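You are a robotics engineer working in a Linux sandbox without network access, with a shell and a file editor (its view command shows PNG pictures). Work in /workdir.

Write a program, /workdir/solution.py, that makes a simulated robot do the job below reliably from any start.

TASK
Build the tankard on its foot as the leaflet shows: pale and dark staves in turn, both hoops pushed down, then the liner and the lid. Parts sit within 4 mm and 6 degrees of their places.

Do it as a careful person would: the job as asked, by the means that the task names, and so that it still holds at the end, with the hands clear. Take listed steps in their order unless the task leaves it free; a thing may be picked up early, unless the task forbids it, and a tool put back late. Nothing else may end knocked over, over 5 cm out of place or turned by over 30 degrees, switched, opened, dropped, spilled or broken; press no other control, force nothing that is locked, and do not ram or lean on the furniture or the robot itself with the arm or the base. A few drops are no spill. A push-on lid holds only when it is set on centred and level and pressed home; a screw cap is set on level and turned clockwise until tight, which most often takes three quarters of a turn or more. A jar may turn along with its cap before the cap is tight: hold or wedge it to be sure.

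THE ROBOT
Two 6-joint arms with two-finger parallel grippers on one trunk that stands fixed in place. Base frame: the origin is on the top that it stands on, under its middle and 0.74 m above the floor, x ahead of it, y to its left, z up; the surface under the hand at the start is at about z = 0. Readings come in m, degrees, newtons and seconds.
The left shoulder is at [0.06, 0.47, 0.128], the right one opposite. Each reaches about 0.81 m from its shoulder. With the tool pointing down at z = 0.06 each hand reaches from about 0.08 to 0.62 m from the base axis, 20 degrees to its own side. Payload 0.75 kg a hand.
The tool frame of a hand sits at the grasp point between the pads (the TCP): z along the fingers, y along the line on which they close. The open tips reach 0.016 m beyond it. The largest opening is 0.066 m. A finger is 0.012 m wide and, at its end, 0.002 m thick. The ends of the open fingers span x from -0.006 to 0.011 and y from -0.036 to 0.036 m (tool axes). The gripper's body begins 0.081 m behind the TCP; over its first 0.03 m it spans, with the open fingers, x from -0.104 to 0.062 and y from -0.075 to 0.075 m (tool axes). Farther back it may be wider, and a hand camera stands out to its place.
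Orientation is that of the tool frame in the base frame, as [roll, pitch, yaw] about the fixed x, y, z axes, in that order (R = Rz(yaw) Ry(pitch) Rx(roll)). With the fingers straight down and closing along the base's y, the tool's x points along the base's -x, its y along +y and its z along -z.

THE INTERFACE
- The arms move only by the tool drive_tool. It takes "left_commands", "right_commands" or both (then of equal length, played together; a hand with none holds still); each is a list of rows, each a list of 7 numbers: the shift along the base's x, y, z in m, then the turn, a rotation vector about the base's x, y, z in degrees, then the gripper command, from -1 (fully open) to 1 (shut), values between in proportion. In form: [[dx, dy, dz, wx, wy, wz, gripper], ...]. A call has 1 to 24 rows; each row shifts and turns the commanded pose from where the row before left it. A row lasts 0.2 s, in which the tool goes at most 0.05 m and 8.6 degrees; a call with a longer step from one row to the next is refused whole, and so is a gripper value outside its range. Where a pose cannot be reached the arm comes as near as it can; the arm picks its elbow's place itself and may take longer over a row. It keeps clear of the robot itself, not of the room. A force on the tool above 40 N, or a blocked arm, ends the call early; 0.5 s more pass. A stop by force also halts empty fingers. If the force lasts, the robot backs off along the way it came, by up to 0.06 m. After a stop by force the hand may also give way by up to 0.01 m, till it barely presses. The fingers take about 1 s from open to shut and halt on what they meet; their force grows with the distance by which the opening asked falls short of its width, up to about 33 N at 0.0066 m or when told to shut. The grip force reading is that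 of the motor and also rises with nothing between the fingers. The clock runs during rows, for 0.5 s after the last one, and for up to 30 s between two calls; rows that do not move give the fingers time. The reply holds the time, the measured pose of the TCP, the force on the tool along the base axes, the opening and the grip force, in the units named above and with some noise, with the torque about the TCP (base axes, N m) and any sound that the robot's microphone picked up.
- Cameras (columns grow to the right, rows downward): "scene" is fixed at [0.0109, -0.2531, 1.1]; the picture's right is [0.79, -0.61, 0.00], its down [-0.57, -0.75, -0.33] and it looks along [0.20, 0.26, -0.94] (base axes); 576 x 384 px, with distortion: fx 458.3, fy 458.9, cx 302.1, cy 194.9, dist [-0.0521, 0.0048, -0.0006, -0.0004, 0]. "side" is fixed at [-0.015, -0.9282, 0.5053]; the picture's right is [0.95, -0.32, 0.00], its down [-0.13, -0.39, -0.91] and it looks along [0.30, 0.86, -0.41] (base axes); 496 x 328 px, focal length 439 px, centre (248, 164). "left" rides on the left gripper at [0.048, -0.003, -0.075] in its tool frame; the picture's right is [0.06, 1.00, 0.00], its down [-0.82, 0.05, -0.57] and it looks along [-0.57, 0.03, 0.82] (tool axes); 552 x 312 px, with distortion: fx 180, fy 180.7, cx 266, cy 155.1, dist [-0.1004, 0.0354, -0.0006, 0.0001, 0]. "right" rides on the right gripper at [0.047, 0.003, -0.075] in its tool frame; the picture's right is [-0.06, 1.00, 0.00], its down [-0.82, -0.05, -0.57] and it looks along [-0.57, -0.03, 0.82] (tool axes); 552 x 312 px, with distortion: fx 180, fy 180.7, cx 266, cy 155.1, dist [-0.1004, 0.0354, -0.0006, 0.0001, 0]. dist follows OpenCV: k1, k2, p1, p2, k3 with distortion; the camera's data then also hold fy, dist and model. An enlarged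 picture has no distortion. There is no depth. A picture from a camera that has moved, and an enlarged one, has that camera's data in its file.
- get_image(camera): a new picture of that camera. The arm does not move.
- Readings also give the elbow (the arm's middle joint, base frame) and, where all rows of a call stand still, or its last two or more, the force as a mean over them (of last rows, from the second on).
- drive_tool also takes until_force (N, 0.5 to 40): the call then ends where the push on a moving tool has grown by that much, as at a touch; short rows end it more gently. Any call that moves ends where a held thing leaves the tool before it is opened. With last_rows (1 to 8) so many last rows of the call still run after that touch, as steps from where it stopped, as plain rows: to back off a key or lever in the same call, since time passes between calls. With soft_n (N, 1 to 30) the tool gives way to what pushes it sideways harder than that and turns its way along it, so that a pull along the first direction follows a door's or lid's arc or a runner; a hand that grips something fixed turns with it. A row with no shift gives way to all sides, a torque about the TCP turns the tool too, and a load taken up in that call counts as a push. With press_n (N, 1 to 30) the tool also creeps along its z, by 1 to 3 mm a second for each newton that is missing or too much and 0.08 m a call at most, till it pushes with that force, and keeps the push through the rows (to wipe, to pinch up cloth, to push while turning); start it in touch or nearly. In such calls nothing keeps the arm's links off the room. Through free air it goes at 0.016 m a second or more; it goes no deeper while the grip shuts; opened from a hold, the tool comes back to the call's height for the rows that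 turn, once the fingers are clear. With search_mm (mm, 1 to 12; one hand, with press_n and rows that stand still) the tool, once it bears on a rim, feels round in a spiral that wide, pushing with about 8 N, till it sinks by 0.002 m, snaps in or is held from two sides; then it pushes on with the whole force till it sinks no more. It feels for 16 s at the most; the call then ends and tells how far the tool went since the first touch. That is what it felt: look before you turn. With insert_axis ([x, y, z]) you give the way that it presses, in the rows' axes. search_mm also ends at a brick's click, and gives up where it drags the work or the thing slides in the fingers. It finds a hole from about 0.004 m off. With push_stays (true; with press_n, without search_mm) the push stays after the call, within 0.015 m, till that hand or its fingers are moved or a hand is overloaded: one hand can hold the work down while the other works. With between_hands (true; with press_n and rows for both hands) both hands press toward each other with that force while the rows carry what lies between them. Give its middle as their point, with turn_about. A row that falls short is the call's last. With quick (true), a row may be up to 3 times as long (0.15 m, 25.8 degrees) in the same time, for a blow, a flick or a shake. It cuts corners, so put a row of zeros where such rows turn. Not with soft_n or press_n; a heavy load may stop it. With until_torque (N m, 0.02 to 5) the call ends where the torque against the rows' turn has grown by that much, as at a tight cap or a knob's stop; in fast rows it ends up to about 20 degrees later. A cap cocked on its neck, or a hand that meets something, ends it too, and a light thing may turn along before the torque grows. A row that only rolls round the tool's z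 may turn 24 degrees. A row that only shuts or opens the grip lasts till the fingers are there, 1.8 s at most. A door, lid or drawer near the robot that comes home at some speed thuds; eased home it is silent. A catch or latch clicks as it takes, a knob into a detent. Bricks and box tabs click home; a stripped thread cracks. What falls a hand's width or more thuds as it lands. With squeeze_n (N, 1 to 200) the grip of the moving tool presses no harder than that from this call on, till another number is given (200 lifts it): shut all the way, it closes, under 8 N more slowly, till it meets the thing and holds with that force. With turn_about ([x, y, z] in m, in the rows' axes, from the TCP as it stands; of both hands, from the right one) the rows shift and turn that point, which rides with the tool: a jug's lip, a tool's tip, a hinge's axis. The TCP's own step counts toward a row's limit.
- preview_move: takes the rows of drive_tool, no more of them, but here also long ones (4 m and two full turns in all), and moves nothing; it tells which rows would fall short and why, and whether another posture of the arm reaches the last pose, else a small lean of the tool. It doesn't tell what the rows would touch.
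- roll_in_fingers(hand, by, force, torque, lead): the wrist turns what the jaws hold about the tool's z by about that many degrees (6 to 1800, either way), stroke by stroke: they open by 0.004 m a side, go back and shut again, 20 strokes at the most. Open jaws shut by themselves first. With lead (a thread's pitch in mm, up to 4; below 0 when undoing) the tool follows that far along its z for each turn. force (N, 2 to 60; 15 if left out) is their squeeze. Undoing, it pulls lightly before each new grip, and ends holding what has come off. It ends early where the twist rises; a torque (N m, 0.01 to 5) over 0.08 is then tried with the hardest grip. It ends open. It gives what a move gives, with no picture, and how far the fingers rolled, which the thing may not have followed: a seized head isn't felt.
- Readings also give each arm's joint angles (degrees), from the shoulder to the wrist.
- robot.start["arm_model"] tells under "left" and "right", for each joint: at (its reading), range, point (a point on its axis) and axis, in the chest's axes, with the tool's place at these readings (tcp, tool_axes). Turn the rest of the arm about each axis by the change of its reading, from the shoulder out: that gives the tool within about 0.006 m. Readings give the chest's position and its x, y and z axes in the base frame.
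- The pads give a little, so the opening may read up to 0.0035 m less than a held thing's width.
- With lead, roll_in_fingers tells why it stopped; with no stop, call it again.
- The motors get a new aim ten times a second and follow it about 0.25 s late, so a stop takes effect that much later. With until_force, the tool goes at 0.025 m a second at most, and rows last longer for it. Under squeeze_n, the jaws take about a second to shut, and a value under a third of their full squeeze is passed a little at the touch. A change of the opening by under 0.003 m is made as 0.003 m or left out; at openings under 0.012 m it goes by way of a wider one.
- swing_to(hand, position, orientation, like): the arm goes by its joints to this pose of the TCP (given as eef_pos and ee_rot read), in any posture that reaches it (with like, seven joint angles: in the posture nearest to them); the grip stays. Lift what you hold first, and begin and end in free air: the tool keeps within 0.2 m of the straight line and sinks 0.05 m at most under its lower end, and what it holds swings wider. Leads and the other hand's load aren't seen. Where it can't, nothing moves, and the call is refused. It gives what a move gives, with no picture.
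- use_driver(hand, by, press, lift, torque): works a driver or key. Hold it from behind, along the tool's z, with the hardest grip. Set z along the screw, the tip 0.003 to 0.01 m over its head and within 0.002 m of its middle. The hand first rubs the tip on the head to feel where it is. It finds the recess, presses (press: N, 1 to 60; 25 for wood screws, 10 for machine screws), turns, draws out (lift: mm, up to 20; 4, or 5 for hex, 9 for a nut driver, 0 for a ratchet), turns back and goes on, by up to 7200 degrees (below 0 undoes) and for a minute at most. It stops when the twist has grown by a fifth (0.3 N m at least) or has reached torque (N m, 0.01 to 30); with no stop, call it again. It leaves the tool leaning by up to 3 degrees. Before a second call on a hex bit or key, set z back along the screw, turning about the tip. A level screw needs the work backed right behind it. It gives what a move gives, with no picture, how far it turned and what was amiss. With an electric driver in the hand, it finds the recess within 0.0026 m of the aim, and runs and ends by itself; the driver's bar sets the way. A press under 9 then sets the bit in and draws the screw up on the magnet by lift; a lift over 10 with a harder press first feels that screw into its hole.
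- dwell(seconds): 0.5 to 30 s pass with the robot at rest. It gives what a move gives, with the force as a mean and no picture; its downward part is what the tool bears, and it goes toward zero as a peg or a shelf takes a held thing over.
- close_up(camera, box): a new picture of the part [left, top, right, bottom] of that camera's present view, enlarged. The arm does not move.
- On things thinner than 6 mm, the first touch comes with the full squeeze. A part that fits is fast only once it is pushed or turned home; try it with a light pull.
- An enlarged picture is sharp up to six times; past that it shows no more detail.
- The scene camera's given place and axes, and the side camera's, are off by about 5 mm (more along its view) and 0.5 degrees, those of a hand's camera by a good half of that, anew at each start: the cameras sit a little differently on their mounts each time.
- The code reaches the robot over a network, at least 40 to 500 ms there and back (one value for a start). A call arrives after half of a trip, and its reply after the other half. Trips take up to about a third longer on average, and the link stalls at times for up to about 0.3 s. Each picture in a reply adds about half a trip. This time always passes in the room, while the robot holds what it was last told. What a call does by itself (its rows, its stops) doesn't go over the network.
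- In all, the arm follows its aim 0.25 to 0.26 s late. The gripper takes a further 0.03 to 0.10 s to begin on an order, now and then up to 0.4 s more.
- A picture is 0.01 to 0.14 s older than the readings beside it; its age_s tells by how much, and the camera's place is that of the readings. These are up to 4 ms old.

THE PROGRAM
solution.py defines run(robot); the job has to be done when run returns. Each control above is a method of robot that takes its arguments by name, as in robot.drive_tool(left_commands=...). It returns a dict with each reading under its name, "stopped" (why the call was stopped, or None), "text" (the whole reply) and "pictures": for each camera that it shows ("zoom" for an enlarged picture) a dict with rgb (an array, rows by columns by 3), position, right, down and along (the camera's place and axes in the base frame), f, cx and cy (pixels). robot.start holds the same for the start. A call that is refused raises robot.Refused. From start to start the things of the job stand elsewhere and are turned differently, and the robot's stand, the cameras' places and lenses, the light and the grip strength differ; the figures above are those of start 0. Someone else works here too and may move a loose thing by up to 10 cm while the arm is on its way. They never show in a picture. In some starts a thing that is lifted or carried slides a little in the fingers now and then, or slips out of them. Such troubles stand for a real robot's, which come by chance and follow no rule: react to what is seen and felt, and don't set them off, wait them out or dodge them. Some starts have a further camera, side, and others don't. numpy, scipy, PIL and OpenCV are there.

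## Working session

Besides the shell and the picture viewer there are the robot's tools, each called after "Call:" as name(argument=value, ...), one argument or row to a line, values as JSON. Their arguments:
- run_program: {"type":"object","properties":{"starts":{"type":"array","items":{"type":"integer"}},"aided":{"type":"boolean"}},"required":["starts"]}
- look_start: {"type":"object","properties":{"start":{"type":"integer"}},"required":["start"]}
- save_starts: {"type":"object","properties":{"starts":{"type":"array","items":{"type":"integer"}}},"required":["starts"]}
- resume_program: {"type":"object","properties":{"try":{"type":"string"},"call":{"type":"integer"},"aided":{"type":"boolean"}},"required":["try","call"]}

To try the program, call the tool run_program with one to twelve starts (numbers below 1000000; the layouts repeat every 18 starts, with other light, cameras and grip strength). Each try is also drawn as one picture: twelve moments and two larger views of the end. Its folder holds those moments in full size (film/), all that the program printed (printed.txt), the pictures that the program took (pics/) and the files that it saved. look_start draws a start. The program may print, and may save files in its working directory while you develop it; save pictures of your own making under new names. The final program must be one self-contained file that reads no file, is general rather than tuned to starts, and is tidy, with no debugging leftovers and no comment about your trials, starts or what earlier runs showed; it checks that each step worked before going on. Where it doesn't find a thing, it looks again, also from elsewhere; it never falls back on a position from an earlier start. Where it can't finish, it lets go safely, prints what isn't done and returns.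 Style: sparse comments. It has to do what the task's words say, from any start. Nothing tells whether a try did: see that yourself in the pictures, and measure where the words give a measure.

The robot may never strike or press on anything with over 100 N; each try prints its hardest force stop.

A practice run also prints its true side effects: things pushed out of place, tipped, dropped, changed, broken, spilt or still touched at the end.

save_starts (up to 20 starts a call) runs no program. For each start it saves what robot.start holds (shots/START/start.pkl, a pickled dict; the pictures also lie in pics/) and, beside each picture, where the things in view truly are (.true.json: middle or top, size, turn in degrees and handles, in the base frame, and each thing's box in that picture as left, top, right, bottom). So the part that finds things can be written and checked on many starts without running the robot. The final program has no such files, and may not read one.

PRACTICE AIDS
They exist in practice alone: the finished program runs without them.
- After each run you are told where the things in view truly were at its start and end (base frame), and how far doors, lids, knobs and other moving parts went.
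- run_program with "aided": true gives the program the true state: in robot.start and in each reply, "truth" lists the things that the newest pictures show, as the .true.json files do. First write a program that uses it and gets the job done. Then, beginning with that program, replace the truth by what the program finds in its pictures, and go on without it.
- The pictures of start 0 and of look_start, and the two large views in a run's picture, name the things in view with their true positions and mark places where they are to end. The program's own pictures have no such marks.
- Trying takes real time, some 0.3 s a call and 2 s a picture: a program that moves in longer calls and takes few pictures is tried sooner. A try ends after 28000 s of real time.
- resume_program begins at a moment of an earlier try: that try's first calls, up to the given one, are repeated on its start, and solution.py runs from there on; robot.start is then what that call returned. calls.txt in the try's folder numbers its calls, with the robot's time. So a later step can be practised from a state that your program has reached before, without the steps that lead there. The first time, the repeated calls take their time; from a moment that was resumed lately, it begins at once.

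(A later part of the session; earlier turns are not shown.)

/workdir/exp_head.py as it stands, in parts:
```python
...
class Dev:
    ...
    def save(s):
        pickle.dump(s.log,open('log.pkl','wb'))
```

Call:
run_program(
  starts=[312,313,314,315,316,317,318,319,320,321,322,323],
)

```text
start 312: the program ran to its end; ended at 1077 s after 703 calls; force stops 0; side effects: none; picture: runs/047_start312/film.png
truly, at the start (base frame, m): pale stave middle [0.212, 0.155, 0.067], turned -180.0 degrees; pale stave middle [0.257, 0.155, 0.067], turned -180.0 degrees; pale stave middle [0.302, 0.155, 0.067], turned -180.0 degrees; pale stave middle [0.347, 0.155, 0.067], turned -180.0 degrees; pale stave middle [0.392, 0.155, 0.067], turned -180.0 degrees; pale stave middle [0.437, 0.155, 0.067], turned -180.0 degrees; dark stave middle [0.213, -0.134, 0.067], turned 0.0 degrees; dark stave middle [0.258, -0.134, 0.067], turned 0.0 degrees; dark stave middle [0.303, -0.134, 0.067], turned 0.0 degrees; dark stave middle [0.348, -0.134, 0.067], turned 0.0 degrees; dark stave middle [0.393, -0.134, 0.067], turned 0.0 degrees; dark stave middle [0.438, -0.134, 0.067], turned 0.0 degrees; plain hoop middle [0.329, 0.261, 0.008], turned -112.0 degrees; handle hoop middle [0.317, -0.391, 0.016], turned 89.0 degrees; steel liner middle [0.095, 0.22, 0.064], turned -64.0 degrees; tankard lid middle [0.099, -0.138, 0.022], turned -152.0 degrees
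truly, at the end (base frame, m): pale stave middle [0.28, 0.008, 0.071], turned -90.0 degrees; pale stave middle [0.301, -0.026, 0.071], turned -30.0 degrees; pale stave middle [0.342, -0.026, 0.071], turned 31.0 degrees; pale stave middle [0.362, 0.01, 0.071], turned 91.0 degrees; pale stave middle [0.3, 0.044, 0.071], turned -148.0 degrees; pale stave middle [0.341, 0.045, 0.071], turned 151.0 degrees; dark stave middle [0.285, 0.029, 0.071], turned -120.0 degrees; dark stave middle [0.286, -0.012, 0.071], turned -61.0 degrees; dark stave middle [0.322, -0.031, 0.071], turned 0.0 degrees; dark stave middle [0.357, -0.011, 0.071], turned 61.0 degrees; dark stave middle [0.321, 0.05, 0.071], turned -178.0 degrees; dark stave middle [0.356, 0.03, 0.071], turned 120.0 degrees; plain hoop middle [0.322, 0.009, 0.052], turned 170.0 degrees; handle hoop middle [0.321, -0.011, 0.084], turned -90.0 degrees; steel liner middle [0.322, 0.009, 0.088], turned -43.0 degrees; tankard lid middle [0.321, 0.01, 0.165], turned 163.0 degrees
The tankard is built.

start 313: the program ran to its end; ended at 924 s after 650 calls; force stops 0; side effects: none; picture: runs/047_start313/film.png
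truly, at the start (base frame, m): pale stave middle [0.263, 0.155, 0.067], turned -180.0 degrees; pale stave middle [0.308, 0.155, 0.067], turned -180.0 degrees; pale stave middle [0.353, 0.155, 0.067], turned -180.0 degrees; pale stave middle [0.398, 0.155, 0.067], turned -180.0 degrees; pale stave middle [0.443, 0.155, 0.067], turned -180.0 degrees; pale stave middle [0.488, 0.155, 0.067], turned -180.0 degrees; dark stave middle [0.262, -0.135, 0.067], turned 0.0 degrees; dark stave middle [0.307, -0.135, 0.067], turned 0.0 degrees; dark stave middle [0.352, -0.135, 0.067], turned 0.0 degrees; dark stave middle [0.397, -0.135, 0.067], turned 0.0 degrees; dark stave middle [0.442, -0.135, 0.067], turned 0.0 degrees; dark stave middle [0.487, -0.135, 0.067], turned 0.0 degrees; plain hoop middle [0.329, 0.294, 0.008], turned 133.0 degrees; handle hoop middle [0.114, -0.183, 0.016], turned 22.0 degrees; steel liner middle [0.555, 0.305, 0.064], turned -49.0 degrees; tankard lid middle [0.5, -0.351, 0.022], turned 162.0 degrees
truly, at the end (base frame, m): pale stave middle [0.33, 0.009, 0.071], turned -90.0 degrees; pale stave middle [0.351, -0.026, 0.071], turned -30.0 degrees; pale stave middle [0.392, -0.025, 0.071], turned 32.0 degrees; pale stave middle [0.412, 0.011, 0.071], turned 92.0 degrees; pale stave middle [0.35, 0.045, 0.071], turned -149.0 degrees; pale stave middle [0.391, 0.046, 0.071], turned 150.0 degrees; dark stave middle [0.335, 0.03, 0.071], turned -120.0 degrees; dark stave middle [0.335, -0.011, 0.071], turned -60.0 degrees; dark stave middle [0.372, -0.031, 0.071], turned 1.0 degrees; dark stave middle [0.407, -0.01, 0.071], turned 61.0 degrees; dark stave middle [0.37, 0.051, 0.071], turned -180.0 degrees; dark stave middle [0.406, 0.031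, 0.071], turned 121.0 degrees; plain hoop middle [0.372, 0.01, 0.052], turned 55.0 degrees; handle hoop middle [0.372, -0.01, 0.086], turned -90.0 degrees; steel liner middle [0.372, 0.009, 0.088], turned -90.0 degrees; tankard lid middle [0.372, 0.01, 0.165], turned -153.0 degrees
The tankard is built.

start 314: the program ran to its end; ended at 1159 s after 700 calls; force stops 0; side effects: none; picture: runs/047_start314/film.png
truly, at the start (base frame, m): pale stave middle [0.263, 0.155, 0.067], turned -180.0 degrees; pale stave middle [0.308, 0.155, 0.067], turned -180.0 degrees; pale stave middle [0.353, 0.155, 0.067], turned -180.0 degrees; pale stave middle [0.398, 0.155, 0.067], turned -180.0 degrees; pale stave middle [0.443, 0.155, 0.067], turned -180.0 degrees; pale stave middle [0.488, 0.155, 0.067], turned -180.0 degrees; dark stave middle [0.262, -0.135, 0.067], turned 0.0 degrees; dark stave middle [0.307, -0.135, 0.067], turned 0.0 degrees; dark stave middle [0.352, -0.135, 0.067], turned 0.0 degrees; dark stave middle [0.397, -0.135, 0.067], turned 0.0 degrees; dark stave middle [0.442, -0.135, 0.067], turned 0.0 degrees; dark stave middle [0.487, -0.135, 0.067], turned 0.0 degrees; plain hoop middle [0.341, 0.265, 0.008], turned -67.0 degrees; handle hoop middle [0.315, -0.252, 0.041], turned -180.0 degrees; steel liner middle [0.536, 0.325, 0.064], turned 128.0 degrees; tankard lid middle [0.481, -0.279, 0.022], turned -97.0 degrees
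truly, at the end (base frame, m): pale stave middle [0.33, 0.01, 0.071], turned -89.0 degrees; pale stave middle [0.351, -0.026, 0.071], turned -30.0 degrees; pale stave middle [0.392, -0.025, 0.071], turned 31.0 degrees; pale stave middle [0.412, 0.01, 0.071], turned 90.0 degrees; pale stave middle [0.35, 0.045, 0.071], turned -150.0 degrees; pale stave middle [0.391, 0.046, 0.071], turned 151.0 degrees; dark stave middle [0.335, 0.03, 0.071], turned -120.0 degrees; dark stave middle [0.336, -0.011, 0.071], turned -60.0 degrees; dark stave middle [0.371, -0.031, 0.071], turned 0.0 degrees; dark stave middle [0.371, 0.051, 0.071], turned -179.0 degrees; dark stave middle [0.406, -0.01, 0.071], turned 61.0 degrees; dark stave middle [0.406, 0.031, 0.071], turned 121.0 degrees; plain hoop middle [0.371, 0.011, 0.052], turned -156.0 degrees; handle hoop middle [0.371, -0.01, 0.083], turned -90.0 degrees; steel liner middle [0.371, 0.01, 0.088], turned 100.0 degrees; tankard lid middle [0.371, 0.01, 0.165], turned -67.0 degrees
The tankard is built.

start 315: the program ran to its end; ended at 1377 s after 832 calls; force stops 0; side effects: none; picture: runs/047_start315/film.png
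truly, at the start (base frame, m): pale stave middle [0.263, 0.155, 0.067], turned -180.0 degrees; pale stave middle [0.308, 0.155, 0.067], turned -180.0 degrees; pale stave middle [0.353, 0.155, 0.067], turned -180.0 degrees; pale stave middle [0.398, 0.155, 0.067], turned -180.0 degrees; pale stave middle [0.443, 0.155, 0.067], turned -180.0 degrees; pale stave middle [0.488, 0.155, 0.067], turned -180.0 degrees; dark stave middle [0.262, -0.135, 0.067], turned 0.0 degrees; dark stave middle [0.307, -0.135, 0.067], turned 0.0 degrees; dark stave middle [0.352, -0.135, 0.067], turned 0.0 degrees; dark stave middle [0.397, -0.135, 0.067], turned 0.0 degrees; dark stave middle [0.442, -0.135, 0.067], turned 0.0 degrees; dark stave middle [0.487, -0.135, 0.067], turned 0.0 degrees; plain hoop middle [0.208, 0.011, 0.008], turned 24.0 degrees; handle hoop middle [0.117, -0.198, 0.016], turned 122.0 degrees; steel liner middle [0.454, 0.262, 0.064], turned -122.0 degrees; tankard lid middle [0.512, -0.269, 0.022], turned -26.0 degrees
truly, at the end (base frame, m): pale stave middle [0.329, 0.01, 0.071], turned -89.0 degrees; pale stave middle [0.351, -0.025, 0.071], turned -30.0 degrees; pale stave middle [0.391, -0.025, 0.071], turned 31.0 degrees; pale stave middle [0.411, 0.011, 0.071], turned 90.0 degrees; pale stave middle [0.35, 0.045, 0.071], turned -150.0 degrees; pale stave middle [0.391, 0.046, 0.071], turned 151.0 degrees; dark stave middle [0.335, 0.031, 0.071], turned -120.0 degrees; dark stave middle [0.336, -0.01, 0.071], turned -60.0 degrees; dark stave middle [0.371, -0.031, 0.071], turned 0.0 degrees; dark stave middle [0.371, 0.051, 0.071], turned -179.0 degrees; dark stave middle [0.406, -0.01, 0.071], turned 61.0 degrees; dark stave middle [0.406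, 0.031, 0.071], turned 121.0 degrees; plain hoop middle [0.371, 0.011, 0.052], turned -20.0 degrees; handle hoop middle [0.371, -0.01, 0.083], turned -90.0 degrees; steel liner middle [0.372, 0.01, 0.088], turned -140.0 degrees; tankard lid middle [0.37, 0.01, 0.165], turned 6.0 degrees
The tankard is built.

start 316: the program ran to its end; ended at 1149 s after 672 calls; force stops 0; side effects: none; picture: runs/047_start316/film.png
truly, at the start (base frame, m): pale stave middle [0.263, 0.105, 0.067], turned -180.0 degrees; pale stave middle [0.308, 0.105, 0.067], turned -180.0 degrees; pale stave middle [0.353, 0.105, 0.067], turned -180.0 degrees; pale stave middle [0.398, 0.105, 0.067], turned -180.0 degrees; pale stave middle [0.443, 0.105, 0.067], turned -180.0 degrees; pale stave middle [0.488, 0.105, 0.067], turned -180.0 degrees; dark stave middle [0.262, -0.185, 0.067], turned 0.0 degrees; dark stave middle [0.307, -0.185, 0.067], turned 0.0 degrees; dark stave middle [0.352, -0.185, 0.067], turned 0.0 degrees; dark stave middle [0.397, -0.185, 0.067], turned 0.0 degrees; dark stave middle [0.442, -0.185, 0.067], turned 0.0 degrees; dark stave middle [0.487, -0.185, 0.067], turned 0.0 degrees; plain hoop middle [0.38, 0.216, 0.008], turned 117.0 degrees; handle hoop middle [0.315, -0.302, 0.041], turned -180.0 degrees; steel liner middle [0.18, 0.028, 0.064], turned 44.0 degrees; tankard lid middle [0.535, -0.321, 0.022], turned 122.0 degrees
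truly, at the end (base frame, m): pale stave middle [0.329, -0.041, 0.071], turned -90.0 degrees; pale stave middle [0.35, -0.077, 0.071], turned -30.0 degrees; pale stave middle [0.39, -0.076, 0.071], turned 30.0 degrees; pale stave middle [0.349, -0.006, 0.071], turned -150.0 degrees; pale stave middle [0.411, -0.041, 0.071], turned 90.0 degrees; pale stave middle [0.39, -0.006, 0.071], turned 151.0 degrees; dark stave middle [0.334, -0.021, 0.071], turned -120.0 degrees; dark stave middle [0.335, -0.062, 0.071], turned -60.0 degrees; dark stave middle [0.37, -0.082, 0.071], turned 0.0 degrees; dark stave middle [0.405, -0.061, 0.071], turned 60.0 degrees; dark stave middle [0.37, 0.0, 0.071], turned 180.0 degrees; dark stave middle [0.405, -0.021, 0.071], turned 121.0 degrees; plain hoop middle [0.37, -0.041, 0.052], turned -15.0 degrees; handle hoop middle [0.37, -0.062, 0.083], turned -91.0 degrees; steel liner middle [0.37, -0.041, 0.088], turned 75.0 degrees; tankard lid middle [0.37, -0.04, 0.165], turned -133.0 degrees
The tankard is built.

start 317: the program ran to its end; ended at 1123 s after 661 calls; force stops 0; side effects: none; picture: runs/047_start317/film.png
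truly, at the start (base frame, m): pale stave middle [0.263, 0.155, 0.067], turned -180.0 degrees; pale stave middle [0.308, 0.155, 0.067], turned -180.0 degrees; pale stave middle [0.353, 0.155, 0.067], turned -180.0 degrees; pale stave middle [0.398, 0.155, 0.067], turned -180.0 degrees; pale stave middle [0.443, 0.155, 0.067], turned -180.0 degrees; pale stave middle [0.488, 0.155, 0.067], turned -180.0 degrees; dark stave middle [0.262, -0.135, 0.067], turned 0.0 degrees; dark stave middle [0.307, -0.135, 0.067], turned 0.0 degrees; dark stave middle [0.352, -0.135, 0.067], turned 0.0 degrees; dark stave middle [0.397, -0.135, 0.067], turned 0.0 degrees; dark stave middle [0.442, -0.135, 0.067], turned 0.0 degrees; dark stave middle [0.487, -0.135, 0.067], turned 0.0 degrees; plain hoop middle [0.325, 0.263, 0.008], turned -100.0 degrees; handle hoop middle [0.165, -0.293, 0.016], turned 3.0 degrees; steel liner middle [0.215, 0.082, 0.064], turned -148.0 degrees; tankard lid middle [0.536, -0.316, 0.022], turned -24.0 degrees
truly, at the end (base frame, m): pale stave middle [0.33, 0.009, 0.071], turned -90.0 degrees; pale stave middle [0.351, -0.026, 0.071], turned -30.0 degrees; pale stave middle [0.391, -0.025, 0.071], turned 31.0 degrees; pale stave middle [0.412, 0.01, 0.071], turned 90.0 degrees; pale stave middle [0.35, 0.045, 0.071], turned -150.0 degrees; pale stave middle [0.391, 0.045, 0.071], turned 150.0 degrees; dark stave middle [0.335, 0.03, 0.071], turned -119.0 degrees; dark stave middle [0.336, -0.011, 0.071], turned -60.0 degrees; dark stave middle [0.371, -0.031, 0.071], turned 1.0 degrees; dark stave middle [0.406, -0.01, 0.071], turned 60.0 degrees; dark stave middle [0.37, 0.05, 0.071], turned 180.0 degrees; dark stave middle [0.406, 0.03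, 0.071], turned 121.0 degrees; plain hoop middle [0.37, 0.01, 0.052], turned 158.0 degrees; handle hoop middle [0.37, -0.011, 0.083], turned -91.0 degrees; steel liner middle [0.371, 0.009, 0.088], turned -137.0 degrees; tankard lid middle [0.371, 0.009, 0.165], turned 20.0 degrees
The tankard is built.

start 318: the program ran to its end; ended at 1300 s after 746 calls; force stops 0; side effects: none; picture: runs/047_start318/film.png
truly, at the start (base frame, m): pale stave middle [0.262, 0.155, 0.067], turned -180.0 degrees; pale stave middle [0.307, 0.155, 0.067], turned -180.0 degrees; pale stave middle [0.352, 0.155, 0.067], turned -180.0 degrees; pale stave middle [0.397, 0.155, 0.067], turned -180.0 degrees; pale stave middle [0.442, 0.155, 0.067], turned -180.0 degrees; pale stave middle [0.487, 0.155, 0.067], turned -180.0 degrees; dark stave middle [0.263, -0.134, 0.067], turned 0.0 degrees; dark stave middle [0.308, -0.134, 0.067], turned 0.0 degrees; dark stave middle [0.353, -0.134, 0.067], turned 0.0 degrees; dark stave middle [0.398, -0.134, 0.067], turned 0.0 degrees; dark stave middle [0.443, -0.134, 0.067], turned 0.0 degrees; dark stave middle [0.488, -0.134, 0.067], turned 0.0 degrees; plain hoop middle [0.437, 0.283, 0.008], turned 114.0 degrees; handle hoop middle [0.22, -0.262, 0.016], turned -50.0 degrees; steel liner middle [0.573, 0.294, 0.064], turned -142.0 degrees; tankard lid middle [0.553, -0.303, 0.022], turned -141.0 degrees
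truly, at the end (base frame, m): pale stave middle [0.329, 0.009, 0.071], turned -89.0 degrees; pale stave middle [0.35, -0.026, 0.071], turned -29.0 degrees; pale stave middle [0.391, -0.026, 0.071], turned 32.0 degrees; pale stave middle [0.348, 0.045, 0.071], turned -149.0 degrees; pale stave middle [0.389, 0.045, 0.071], turned 151.0 degrees; dark stave middle [0.334, 0.029, 0.071], turned -119.0 degrees; dark stave middle [0.335, -0.012, 0.071], turned -59.0 degrees; dark stave middle [0.37, -0.032, 0.071], turned 1.0 degrees; dark stave middle [0.405, -0.01, 0.071], turned 61.0 degrees; dark stave middle [0.369, 0.05, 0.071], turned -179.0 degrees; dark stave middle [0.405, 0.03, 0.071], turned 121.0 degrees; plain hoop middle [0.37, 0.009, 0.052], turned 26.0 degrees; handle hoop middle [0.37, -0.011, 0.083], turned -90.0 degrees; steel liner middle [0.369, 0.009, 0.088], turned 171.0 degrees; tankard lid middle [0.37, 0.009, 0.165], turned -96.0 degrees; star knob middle [0.341, 0.42, 0.014], turned 107.0 degrees
The tankard is built.

start 319: the program ran to its end; ended at 1057 s after 701 calls; force stops 0; side effects: none; picture: runs/047_start319/film.png
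truly, at the start (base frame, m): pale stave middle [0.163, 0.155, 0.067], turned -180.0 degrees; pale stave middle [0.208, 0.155, 0.067], turned -180.0 degrees; pale stave middle [0.253, 0.155, 0.067], turned -180.0 degrees; pale stave middle [0.298, 0.155, 0.067], turned -180.0 degrees; pale stave middle [0.343, 0.155, 0.067], turned -180.0 degrees; pale stave middle [0.388, 0.155, 0.067], turned -180.0 degrees; dark stave middle [0.162, -0.135, 0.067], turned 0.0 degrees; dark stave middle [0.207, -0.135, 0.067], turned 0.0 degrees; dark stave middle [0.252, -0.135, 0.067], turned 0.0 degrees; dark stave middle [0.297, -0.135, 0.067], turned 0.0 degrees; dark stave middle [0.342, -0.135, 0.067], turned 0.0 degrees; dark stave middle [0.387, -0.135, 0.067], turned 0.0 degrees; plain hoop middle [0.16, 0.298, 0.008], turned -144.0 degrees; handle hoop middle [0.367, -0.352, 0.036], turned -170.0 degrees; steel liner middle [0.335, 0.309, 0.064], turned -59.0 degrees; tankard lid middle [0.389, -0.257, 0.022], turned 164.0 degrees
truly, at the end (base frame, m): pale stave middle [0.229, 0.01, 0.071], turned -89.0 degrees; pale stave middle [0.25, -0.025, 0.071], turned -30.0 degrees; pale stave middle [0.291, -0.025, 0.071], turned 31.0 degrees; pale stave middle [0.311, 0.011, 0.071], turned 90.0 degrees; pale stave middle [0.249, 0.046, 0.071], turned -150.0 degrees; pale stave middle [0.29, 0.046, 0.071], turned 151.0 degrees; dark stave middle [0.234, 0.031, 0.071], turned -119.0 degrees; dark stave middle [0.235, -0.011, 0.071], turned -60.0 degrees; dark stave middle [0.27, -0.031, 0.071], turned 1.0 degrees; dark stave middle [0.305, -0.01, 0.071], turned 61.0 degrees; dark stave middle [0.27, 0.051, 0.071], turned -180.0 degrees; dark stave middle [0.305,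 0.031, 0.071], turned 121.0 degrees; plain hoop middle [0.271, 0.01, 0.052], turned -174.0 degrees; handle hoop middle [0.27, -0.01, 0.083], turned -91.0 degrees; steel liner middle [0.269, 0.01, 0.088], turned -89.0 degrees; tankard lid middle [0.27, 0.011, 0.165], turned -165.0 degrees
The tankard is built.

start 320: the program ran to its end; ended at 1268 s after 730 calls; force stops 0; side effects: none; picture: runs/047_start320/film.png
truly, at the start (base frame, m): pale stave middle [0.263, 0.105, 0.067], turned -180.0 degrees; pale stave middle [0.308, 0.105, 0.067], turned -180.0 degrees; pale stave middle [0.353, 0.105, 0.067], turned -180.0 degrees; pale stave middle [0.398, 0.105, 0.067], turned -180.0 degrees; pale stave middle [0.443, 0.105, 0.067], turned -180.0 degrees; pale stave middle [0.488, 0.105, 0.067], turned -180.0 degrees; dark stave middle [0.262, -0.185, 0.067], turned 0.0 degrees; dark stave middle [0.307, -0.185, 0.067], turned 0.0 degrees; dark stave middle [0.352, -0.185, 0.067], turned 0.0 degrees; dark stave middle [0.397, -0.185, 0.067], turned 0.0 degrees; dark stave middle [0.442, -0.185, 0.067], turned 0.0 degrees; dark stave middle [0.487, -0.185, 0.067], turned 0.0 degrees; plain hoop middle [0.177, 0.205, 0.008], turned 145.0 degrees; handle hoop middle [0.315, -0.302, 0.041], turned -180.0 degrees; steel liner middle [0.379, 0.204, 0.064], turned 126.0 degrees; tankard lid middle [0.459, -0.358, 0.022], turned 55.0 degrees
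truly, at the end (base frame, m): pale stave middle [0.33, -0.042, 0.071], turned -90.0 degrees; pale stave middle [0.352, -0.077, 0.071], turned -30.0 degrees; pale stave middle [0.35, -0.006, 0.071], turned -148.0 degrees; pale stave middle [0.392, -0.076, 0.071], turned 31.0 degrees; pale stave middle [0.412, -0.04, 0.071], turned 91.0 degrees; pale stave middle [0.391, -0.005, 0.071], turned 152.0 degrees; dark stave middle [0.335, -0.021, 0.071], turned -120.0 degrees; dark stave middle [0.336, -0.063, 0.071], turned -60.0 degrees; dark stave middle [0.372, -0.082, 0.071], turned 1.0 degrees; dark stave middle [0.407, -0.061, 0.071], turned 61.0 degrees; dark stave middle [0.371, 0.0, 0.071], turned -178.0 degrees; dark stave middle [0.407, -0.02, 0.071], turned 121.0 degrees; plain hoop middle [0.372, -0.041, 0.052], turned 114.0 degrees; handle hoop middle [0.371, -0.061, 0.084], turned -89.0 degrees; steel liner middle [0.372, -0.041, 0.088], turned 111.0 degrees; tankard lid middle [0.371, -0.041, 0.165], turned 84.0 degrees
Not done: handle hoop

start 321: the program ran to its end; ended at 888 s after 626 calls; force stops 0; side effects: none; picture: runs/047_start321/film.png
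truly, at the start (base frame, m): pale stave middle [0.213, 0.155, 0.067], turned -180.0 degrees; pale stave middle [0.258, 0.155, 0.067], turned -180.0 degrees; pale stave middle [0.303, 0.155, 0.067], turned -180.0 degrees; pale stave middle [0.348, 0.155, 0.067], turned -180.0 degrees; pale stave middle [0.393, 0.155, 0.067], turned -180.0 degrees; pale stave middle [0.438, 0.155, 0.067], turned -180.0 degrees; dark stave middle [0.212, -0.135, 0.067], turned 0.0 degrees; dark stave middle [0.257, -0.135, 0.067], turned 0.0 degrees; dark stave middle [0.302, -0.135, 0.067], turned 0.0 degrees; dark stave middle [0.347, -0.135, 0.067], turned 0.0 degrees; dark stave middle [0.392, -0.135, 0.067], turned 0.0 degrees; dark stave middle [0.437, -0.135, 0.067], turned 0.0 degrees; plain hoop middle [0.496, 0.305, 0.008], turned -117.0 degrees; handle hoop middle [0.147, -0.257, 0.016], turned 134.0 degrees; steel liner middle [0.261, 0.299, 0.064], turned 19.0 degrees; tankard lid middle [0.448, -0.291, 0.022], turned -25.0 degrees
truly, at the end (base frame, m): pale stave middle [0.279, 0.008, 0.071], turned -89.0 degrees; pale stave middle [0.3, -0.027, 0.071], turned -29.0 degrees; pale stave middle [0.341, -0.026, 0.071], turned 31.0 degrees; pale stave middle [0.361, 0.01, 0.071], turned 91.0 degrees; pale stave middle [0.299, 0.044, 0.071], turned -149.0 degrees; pale stave middle [0.34, 0.045, 0.071], turned 151.0 degrees; dark stave middle [0.284, 0.029, 0.071], turned -119.0 degrees; dark stave middle [0.285, -0.012, 0.071], turned -59.0 degrees; dark stave middle [0.32, -0.032, 0.071], turned 1.0 degrees; dark stave middle [0.355, -0.011, 0.071], turned 61.0 degrees; dark stave middle [0.319, 0.05, 0.071], turned -180.0 degrees; dark stave middle [0.355, 0.03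, 0.071], turned 121.0 degrees; plain hoop middle [0.319, 0.01, 0.052], turned -131.0 degrees; handle hoop middle [0.319, -0.011, 0.083], turned -91.0 degrees; steel liner middle [0.32, 0.009, 0.088], turned 21.0 degrees; tankard lid middle [0.319, 0.009, 0.165], turned 6.0 degrees
The tankard is built.

start 322: the program ran to its end; ended at 909 s after 640 calls; force stops 0; side effects: none; picture: runs/047_start322/film.png
truly, at the start (base frame, m): pale stave middle [0.162, 0.105, 0.067], turned -180.0 degrees; pale stave middle [0.207, 0.105, 0.067], turned -180.0 degrees; pale stave middle [0.252, 0.105, 0.067], turned -180.0 degrees; pale stave middle [0.297, 0.105, 0.067], turned -180.0 degrees; pale stave middle [0.342, 0.105, 0.067], turned -180.0 degrees; pale stave middle [0.387, 0.105, 0.067], turned -180.0 degrees; dark stave middle [0.163, -0.184, 0.067], turned 0.0 degrees; dark stave middle [0.208, -0.184, 0.067], turned 0.0 degrees; dark stave middle [0.253, -0.184, 0.067], turned 0.0 degrees; dark stave middle [0.298, -0.184, 0.067], turned 0.0 degrees; dark stave middle [0.343, -0.184, 0.067], turned 0.0 degrees; dark stave middle [0.388, -0.184, 0.067], turned 0.0 degrees; plain hoop middle [0.068, 0.288, 0.008], turned 36.0 degrees; handle hoop middle [0.018, -0.224, 0.016], turned -80.0 degrees; steel liner middle [0.457, 0.278, 0.064], turned 2.0 degrees; tankard lid middle [0.366, -0.281, 0.022], turned 99.0 degrees
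truly, at the end (base frame, m): pale stave middle [0.229, -0.041, 0.071], turned -90.0 degrees; pale stave middle [0.251, -0.076, 0.071], turned -29.0 degrees; pale stave middle [0.292, -0.075, 0.071], turned 31.0 degrees; pale stave middle [0.311, -0.04, 0.071], turned 91.0 degrees; pale stave middle [0.25, -0.005, 0.071], turned -149.0 degrees; pale stave middle [0.291, -0.005, 0.071], turned 152.0 degrees; dark stave middle [0.235, -0.02, 0.071], turned -120.0 degrees; dark stave middle [0.236, -0.061, 0.071], turned -59.0 degrees; dark stave middle [0.271, -0.081, 0.071], turned 1.0 degrees; dark stave middle [0.306, -0.06, 0.071], turned 61.0 degrees; dark stave middle [0.27, 0.001, 0.071], turned -178.0 degrees; dark stave middle [0.306, -0.019, 0.071], turned 121.0 degrees; plain hoop middle [0.271, -0.04, 0.052], turned -13.0 degrees; handle hoop middle [0.27, -0.061, 0.083], turned -90.0 degrees; steel liner middle [0.271, -0.041, 0.088], turned -61.0 degrees; tankard lid middle [0.27, -0.04, 0.165], turned 128.0 degrees
The tankard is built.

start 323: the program ran to its end; ended at 916 s after 650 calls; force stops 0; side effects: none; picture: runs/047_start323/film.png
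truly, at the start (base frame, m): pale stave middle [0.212, 0.105, 0.067], turned -180.0 degrees; pale stave middle [0.257, 0.105, 0.067], turned -180.0 degrees; pale stave middle [0.302, 0.105, 0.067], turned -180.0 degrees; pale stave middle [0.347, 0.105, 0.067], turned -180.0 degrees; pale stave middle [0.392, 0.105, 0.067], turned -180.0 degrees; pale stave middle [0.437, 0.105, 0.067], turned -180.0 degrees; dark stave middle [0.213, -0.184, 0.067], turned 0.0 degrees; dark stave middle [0.258, -0.184, 0.067], turned 0.0 degrees; dark stave middle [0.303, -0.184, 0.067], turned 0.0 degrees; dark stave middle [0.348, -0.184, 0.067], turned 0.0 degrees; dark stave middle [0.393, -0.184, 0.067], turned 0.0 degrees; dark stave middle [0.438, -0.184, 0.067], turned 0.0 degrees; plain hoop middle [0.25, 0.231, 0.008], turned -85.0 degrees; handle hoop middle [0.265, -0.302, 0.041], turned -180.0 degrees; steel liner middle [0.427, 0.189, 0.064], turned -174.0 degrees; tankard lid middle [0.438, -0.321, 0.022], turned -121.0 degrees
truly, at the end (base frame, m): pale stave middle [0.279, -0.04, 0.071], turned -89.0 degrees; pale stave middle [0.299, -0.076, 0.071], turned -30.0 degrees; pale stave middle [0.341, -0.075, 0.071], turned 31.0 degrees; pale stave middle [0.361, -0.039, 0.071], turned 92.0 degrees; pale stave middle [0.299, -0.004, 0.071], turned -149.0 degrees; pale stave middle [0.34, -0.004, 0.071], turned 151.0 degrees; dark stave middle [0.284, -0.019, 0.071], turned -119.0 degrees; dark stave middle [0.284, -0.061, 0.071], turned -59.0 degrees; dark stave middle [0.32, -0.081, 0.07], turned 0.0 degrees; dark stave middle [0.356, -0.06, 0.071], turned 61.0 degrees; dark stave middle [0.319, 0.001, 0.071], turned -180.0 degrees; dark stave middle [0.355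, -0.019, 0.071], turned 121.0 degrees; plain hoop middle [0.32, -0.039, 0.052], turned 156.0 degrees; handle hoop middle [0.32, -0.059, 0.087], turned -88.0 degrees; steel liner middle [0.322, -0.04, 0.088], turned 173.0 degrees; tankard lid middle [0.321, -0.039, 0.165], turned -94.0 degrees
The tankard is built.
```

```bash
cd /workdir; cmp solution.py final_046.py && echo same; ls runs/047_start320; cat runs/047_start320/printed.txt; ls runs/047_start320/pics | tail -20; tail -15 runs/047_start320/calls.txt | cut -c1-200
```

```text
same
calls.txt
film
film.png
pics
printed.txt
solution.py
Not done: handle hoop
775_zoom.json
775_zoom.png
776_zoom.json
776_zoom.png
778_left.json
778_left.png
780_right.json
780_right.png
781_zoom.json
781_zoom.png
782_zoom.json
782_zoom.png
785_left.json
785_left.png
787_right.json
787_right.png
788_zoom.json
788_zoom.png
789_zoom.json
789_zoom.png
716 1251.8 s close_up
717 1253.6 s drive_tool
718 1253.9 s get_image
719 1255.2 s drive_tool
720 1255.6 s get_image
721 1256.1 s close_up
722 1256.6 s close_up
723 1258.3 s drive_tool
724 1258.7 s get_image
725 1260.0 s drive_tool
726 1260.3 s get_image
727 1260.9 s close_up
728 1261.4 s close_up
729 1264.8 s drive_tool
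730 1267.6 s drive_tool
```

```bash
cd /workdir; grep -n "def fit_parts" -A75 solution.py; grep -n "def inspect" -A45 solution.py
```

```text
1875:    def fit_parts(self):
1876-        for name in PARTS:
1877-            if name == "lid":
1878-                self.drive_home("handle hoop", 0)
1879-            self.fit_part(name)
1880-            self.todo.remove(name)
1881-        self.straighten()
1882-        for name in ("handle hoop", "lid"):
1883-            miss, tilt = self.inspect(name)
1884-            if norm(miss) > MOST_OFF or tilt > MOST_TILT:
1885-                self.todo.append(name)
1886-
1887-    def wind_up(self):
1888-        for step, arm in itertools.product((self.put_back, self.park), self.arms.values()):
1889-            with contextlib.suppress(Trouble, self.robot.Refused):
1890-                step(arm)
1891-
1892-
1893-def run(robot):
1894-    job = Job(robot)
1895-    try:
1896-        job.build()
1897-    except Exception as trouble:
1898-        print(f"Stopped: {trouble}")
1899-    if job.bench:
1900-        job.wind_up()
1901-    print("Not done: " + ", ".join(job.todo) if job.todo else "The tankard is built.")
1745:    def inspect(self, name):
1746-        """Measures with both cameras how a part sits on the tankard: by how much its top misses, and how it leans."""
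1747-        part, fitted = PARTS[name], self.bench.fitted
1748-        span = 0.01 if name == "lid" else part.mouth - part.home[2, 3]
1749-        spread = spread_of([0.003, 0.003, 0.004], 3, pose(part.shape.top))
1750-        room = np.vstack([apply(raised(part.home, z), part.shape.points) for z in (0, min(span, 0.03 if name == "liner" else 1))])
1751-        room, found = room[room[:, 2] > (name == "liner") * 0.11], []
1752-        for _ in self.two_looks():
1753-            views = [(arm, arm.zoom(apply(inv(arm.camera()), room))) for arm in self.arms.values()]
1754-            for T in [raised(part.home, z) for z in np.arange(0, span + 0.01, 0.012)]:
1755-                fits = [self.see(arm, part.shape, T, spread, [fitted[name]], view) for arm, view in views]
1756-                found.append((np.mean([fit.share for fit in fits]), T @ fuse([fit for fit in fits if fit.share > 0.5], spread)))
1757-                if found[-1][0] > 0.68:
1758-                    break
1759-            share, T = max(found, key=lambda pair: pair[0])
1760-            if share > 0.5:
1761-                fitted[name], miss = T, apply(T, part.shape.top) - apply(part.home, part.shape.top)
1762-                return miss, lean(T)
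1763-        del fitted[name]
1764-        raise Lost(f"the {name} is not on the tankard")
1765-
1766-    def push_poses(self, name, arm):
1767-        """Ways to push a part down at its rim, as (cost, fingertip, the tool at the touch, the tool clear of it).
1768-
1769-        The handle hoop is high up, where a slanting push would lean the staves. It gets one open finger,
1770-        right under the wrist, while the other hangs in the tankard.
1771-        """
1772-        (r, z), T = PARTS[name].rim, self.bench.fitted[name]
1773-        for azimuth in np.arange(45, 181, 15) * arm.sign:
1774-            out, touch = polar(1, rad(azimuth)), apply(T, polar(r, rad(azimuth) - heading(T), z))
1775-            cost = -8000 * (touch - apply(T, UP * z))[2]
1776-            if name != "handle hoop":
1777-                for tilt in (25, 35) if abs(azimuth + 90) > 40 or "handle hoop" not in self.bench.fitted else ():
1778-                    R = pinch(touch, 0, azimuth, tilt)[:3, :3]
1779-                    yield cost + tilt, NIB, pose(touch - R @ NIB, R), pose(touch - R @ NIB + (out + UP) * 0.02, R)
1780-            elif abs(azimuth + 90) > 20:
1781-                over = touch + out * 0.005 + UP * ((LINER_TOP if "liner" in self.bench.fitted else STAVE_TOP) + 0.014 - touch[2])
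1782-                for side, tilt in itertools.product((1, -1), (0, 10)):
1783-                    tip = TIPS + [0, side * (PUSH_OPENING / 2 + 0.001), 0]
1784-                    R = turn(np.cross(UP, out) * rad(7)) @ pinch(touch, 0, azimuth + 90 * side, tilt)[:3, :3]
1785-                    yield 2 * cost + 3 * tilt, tip, pose(touch - R @ tip, R), pose(over - R @ tip, R)
1786-
1787-    def push(self, name):
1788-        """Pushes a part down where it is highest."""
1789-        part, bench = PARTS[name], self.bench
1790-        ground = bench.ground(0.008, [*bench.standing.values(), *bench.fitted.values()])
```

```bash
cd /workdir; sed -n 1790,1875p solution.py; python3 - <<'E'
from PIL import Image
import glob
fs=sorted(glob.glob('runs/047_start320/pics/*_zoom.png'))[-8:]
print(fs)
ims=[Image.open(f).convert('RGB') for f in fs]
print([i.size for i in ims])
W=480
ims=[i.resize((W,int(i.size[1]*W/i.size[0]))) for i in ims]
H=max(i.size[1] for i in ims)
o=Image.new('RGB',(W*4,H*2))
for k,i in enumerate(ims): o.paste(i,((k%4)*W,(k//4)*H))
o.save('/tmp/z320.png')
E
tail -90 runs/047_start320/calls.txt | awk '{printf "%s:%s ", $1, $4}'
```

```text
        ground = bench.ground(0.008, [*bench.standing.values(), *bench.fitted.values()])
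        opening = PUSH_OPENING * (name == "handle hoop")
        cost, arm, tip, T, clear = min(((cost + self.strain(arm, way[1:], ground, opening), arm, *way)
                                        for arm in self.arms.values() for cost, *way in self.push_poses(name, arm)),
                                       key=lambda plan: plan[0])
        if cost == np.inf:
            raise Trouble(f"the {name} is out of reach")
        touch = apply(T, tip)
        out = unit(touch * [1, 1, 0])
        arm.set_grip(opening)
        self.travel(arm, clear)
        self.fix(arm)
        arm.go(moved(T, out * 0.005 + UP * 0.013), step=0.008, gently=True)
        if arm.settle(T, tip, 0.008, (out + UP) * 0.004, 0.0008) < 0.002:
            arm.sink(tip, max(part.home[2, 3] + part.rim[1], touch[2] - 0.01) - (0.008 if opening else 0.004))
        arm.go(moved(arm.tool(), out * 0.004 + UP * 0.01), clear, step=0.008, gently=True)
        self.stand_back(arm)

    def drive_home(self, name, least):
        """Pushes a part at least so often, and on till it is down and level."""
        for pushes in range(6):
            miss, tilt = self.inspect(name)
            if pushes >= least and max(miss[2] / MOST_OFF, tilt / MOST_TILT) < 0.85 + 0.2 * (pushes - least):
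                return
            if pushes < 5:
                with contextlib.suppress(Trouble):
                    self.push(name)
        raise Trouble(f"the {name} does not go down")

    def straighten(self):
        """The staves lean easily. Fingers that close on the lid's knob over the foot's middle draw them upright."""
        part, bench = PARTS["lid"], self.bench
        for _ in range(4):
            miss = (apply(bench.fitted["lid"], part.shape.top) - apply(part.home, part.shape.top)) * [1, 1, 0]
            if norm(miss) < 0.0017:
                return
            ground = bench.ground(0.008, [*bench.standing.values(), *bench.fitted.values()])
            goal = moved(part.home, -0.25 * miss) @ pose(R=rz(np.arctan2(miss[1], miss[0]) + np.pi / 2))
            grasps = [(cost + 60 * abs(S[1, 0]), goal @ S @ grasp) for cost, grasp in part.grasps for S in ROUND]
            cost, T, arm = min(((*self.easiest(arm, grasps, ground, part.opening, (0.036, 0)), arm) for arm in self.arms.values()),
                               key=lambda plan: plan[0])
            if cost == np.inf:
                raise Trouble("the lid is out of reach")
            self.hover(arm, T, part.opening)
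            self.fix(arm)
            with contextlib.suppress(Lost):
                self.grip(arm, part.shape, goal, inv(goal) @ T, part.width)
                self.let_go(arm, part.opening)
            self.stand_back(arm)
            self.drive_home("lid", 0)

    def fit_part(self, name):
        part, loose = PARTS[name], self.bench.loose
        for attempt in range(12):
            self.check_staves()
            self.find(name, attempt > 0)
            try:
                if lean(loose[name]) > rad(60) and name in ("liner", "handle hoop"):
                    (self.stand_up if name == "liner" else self.turn_over)(name)
                    continue
                arm, source, grasp, home = self.plan_part(name)
                self.take(arm, name, source, grasp, part.opening, part.width)
                arm.lift()
                self.see_held(arm)
                self.place_part(arm, name, home)
                self.drive_home(name, "hoop" in name)
                return
            except Trouble as trouble:
                if name in self.bench.fitted:
                    raise
                for arm in self.arms.values():
                    self.put_back(arm)
                if not isinstance(trouble, Lost):
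                    loose.clear()
        raise Trouble(f"the {name} could not be fitted")

    # -- the whole

    def build(self):
        self.find_bench()
        self.calibrate()
        self.build_staves()
        self.todo.remove("staves")
        self.fit_parts()

    def fit_parts(self):
['runs/047_start320/pics/752_zoom.png', 'runs/047_start320/pics/753_zoom.png', 'runs/047_start320/pics/775_zoom.png', 'runs/047_start320/pics/776_zoom.png', 'runs/047_start320/pics/781_zoom.png', 'runs/047_start320/pics/782_zoom.png', 'runs/047_start320/pics/788_zoom.png', 'runs/047_start320/pics/789_zoom.png']
[(552, 315), (552, 315), (552, 315), (552, 315), (552, 315), (552, 315), (552, 315), (552, 315)]
641:drive_tool 642:get_image 643:close_up 644:close_up 645:drive_tool 646:get_image 647:drive_tool 648:get_image 649:close_up 650:close_up 651:drive_tool 652:drive_tool 653:drive_tool 654:get_image 655:close_up 656:drive_tool 657:drive_tool 658:close_up 659:drive_tool 660:drive_tool 661:drive_tool 662:drive_tool 663:close_up 664:drive_tool 665:drive_tool 666:drive_tool 667:get_image 668:close_up 669:get_image 670:close_up 671:drive_tool 672:drive_tool 673:drive_tool 674:drive_tool 675:close_up 676:get_image 677:close_up 678:drive_tool 679:drive_tool 680:drive_tool 681:drive_tool 682:drive_tool 683:drive_tool 684:get_image 685:drive_tool 686:drive_tool 687:get_image 688:drive_tool 689:get_image 690:drive_tool 691:get_image 692:close_up 693:close_up 694:drive_tool 695:drive_tool 696:drive_tool 697:get_image 698:drive_tool 699:drive_tool 700:drive_tool 701:drive_tool 702:drive_tool 703:drive_tool 704:drive_tool 705:drive_tool 706:drive_tool 707:get_image 708:drive_tool 709:drive_tool 710:get_image 711:drive_tool 712:get_image 713:drive_tool 714:get_image 715:close_up 716:close_up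 717:drive_tool 718:get_image 719:drive_tool 720:get_image 721:close_up 722:close_up 723:drive_tool 724:get_image 725:drive_tool 726:get_image 727:close_up 728:close_up 729:drive_tool 730:drive_tool 
```

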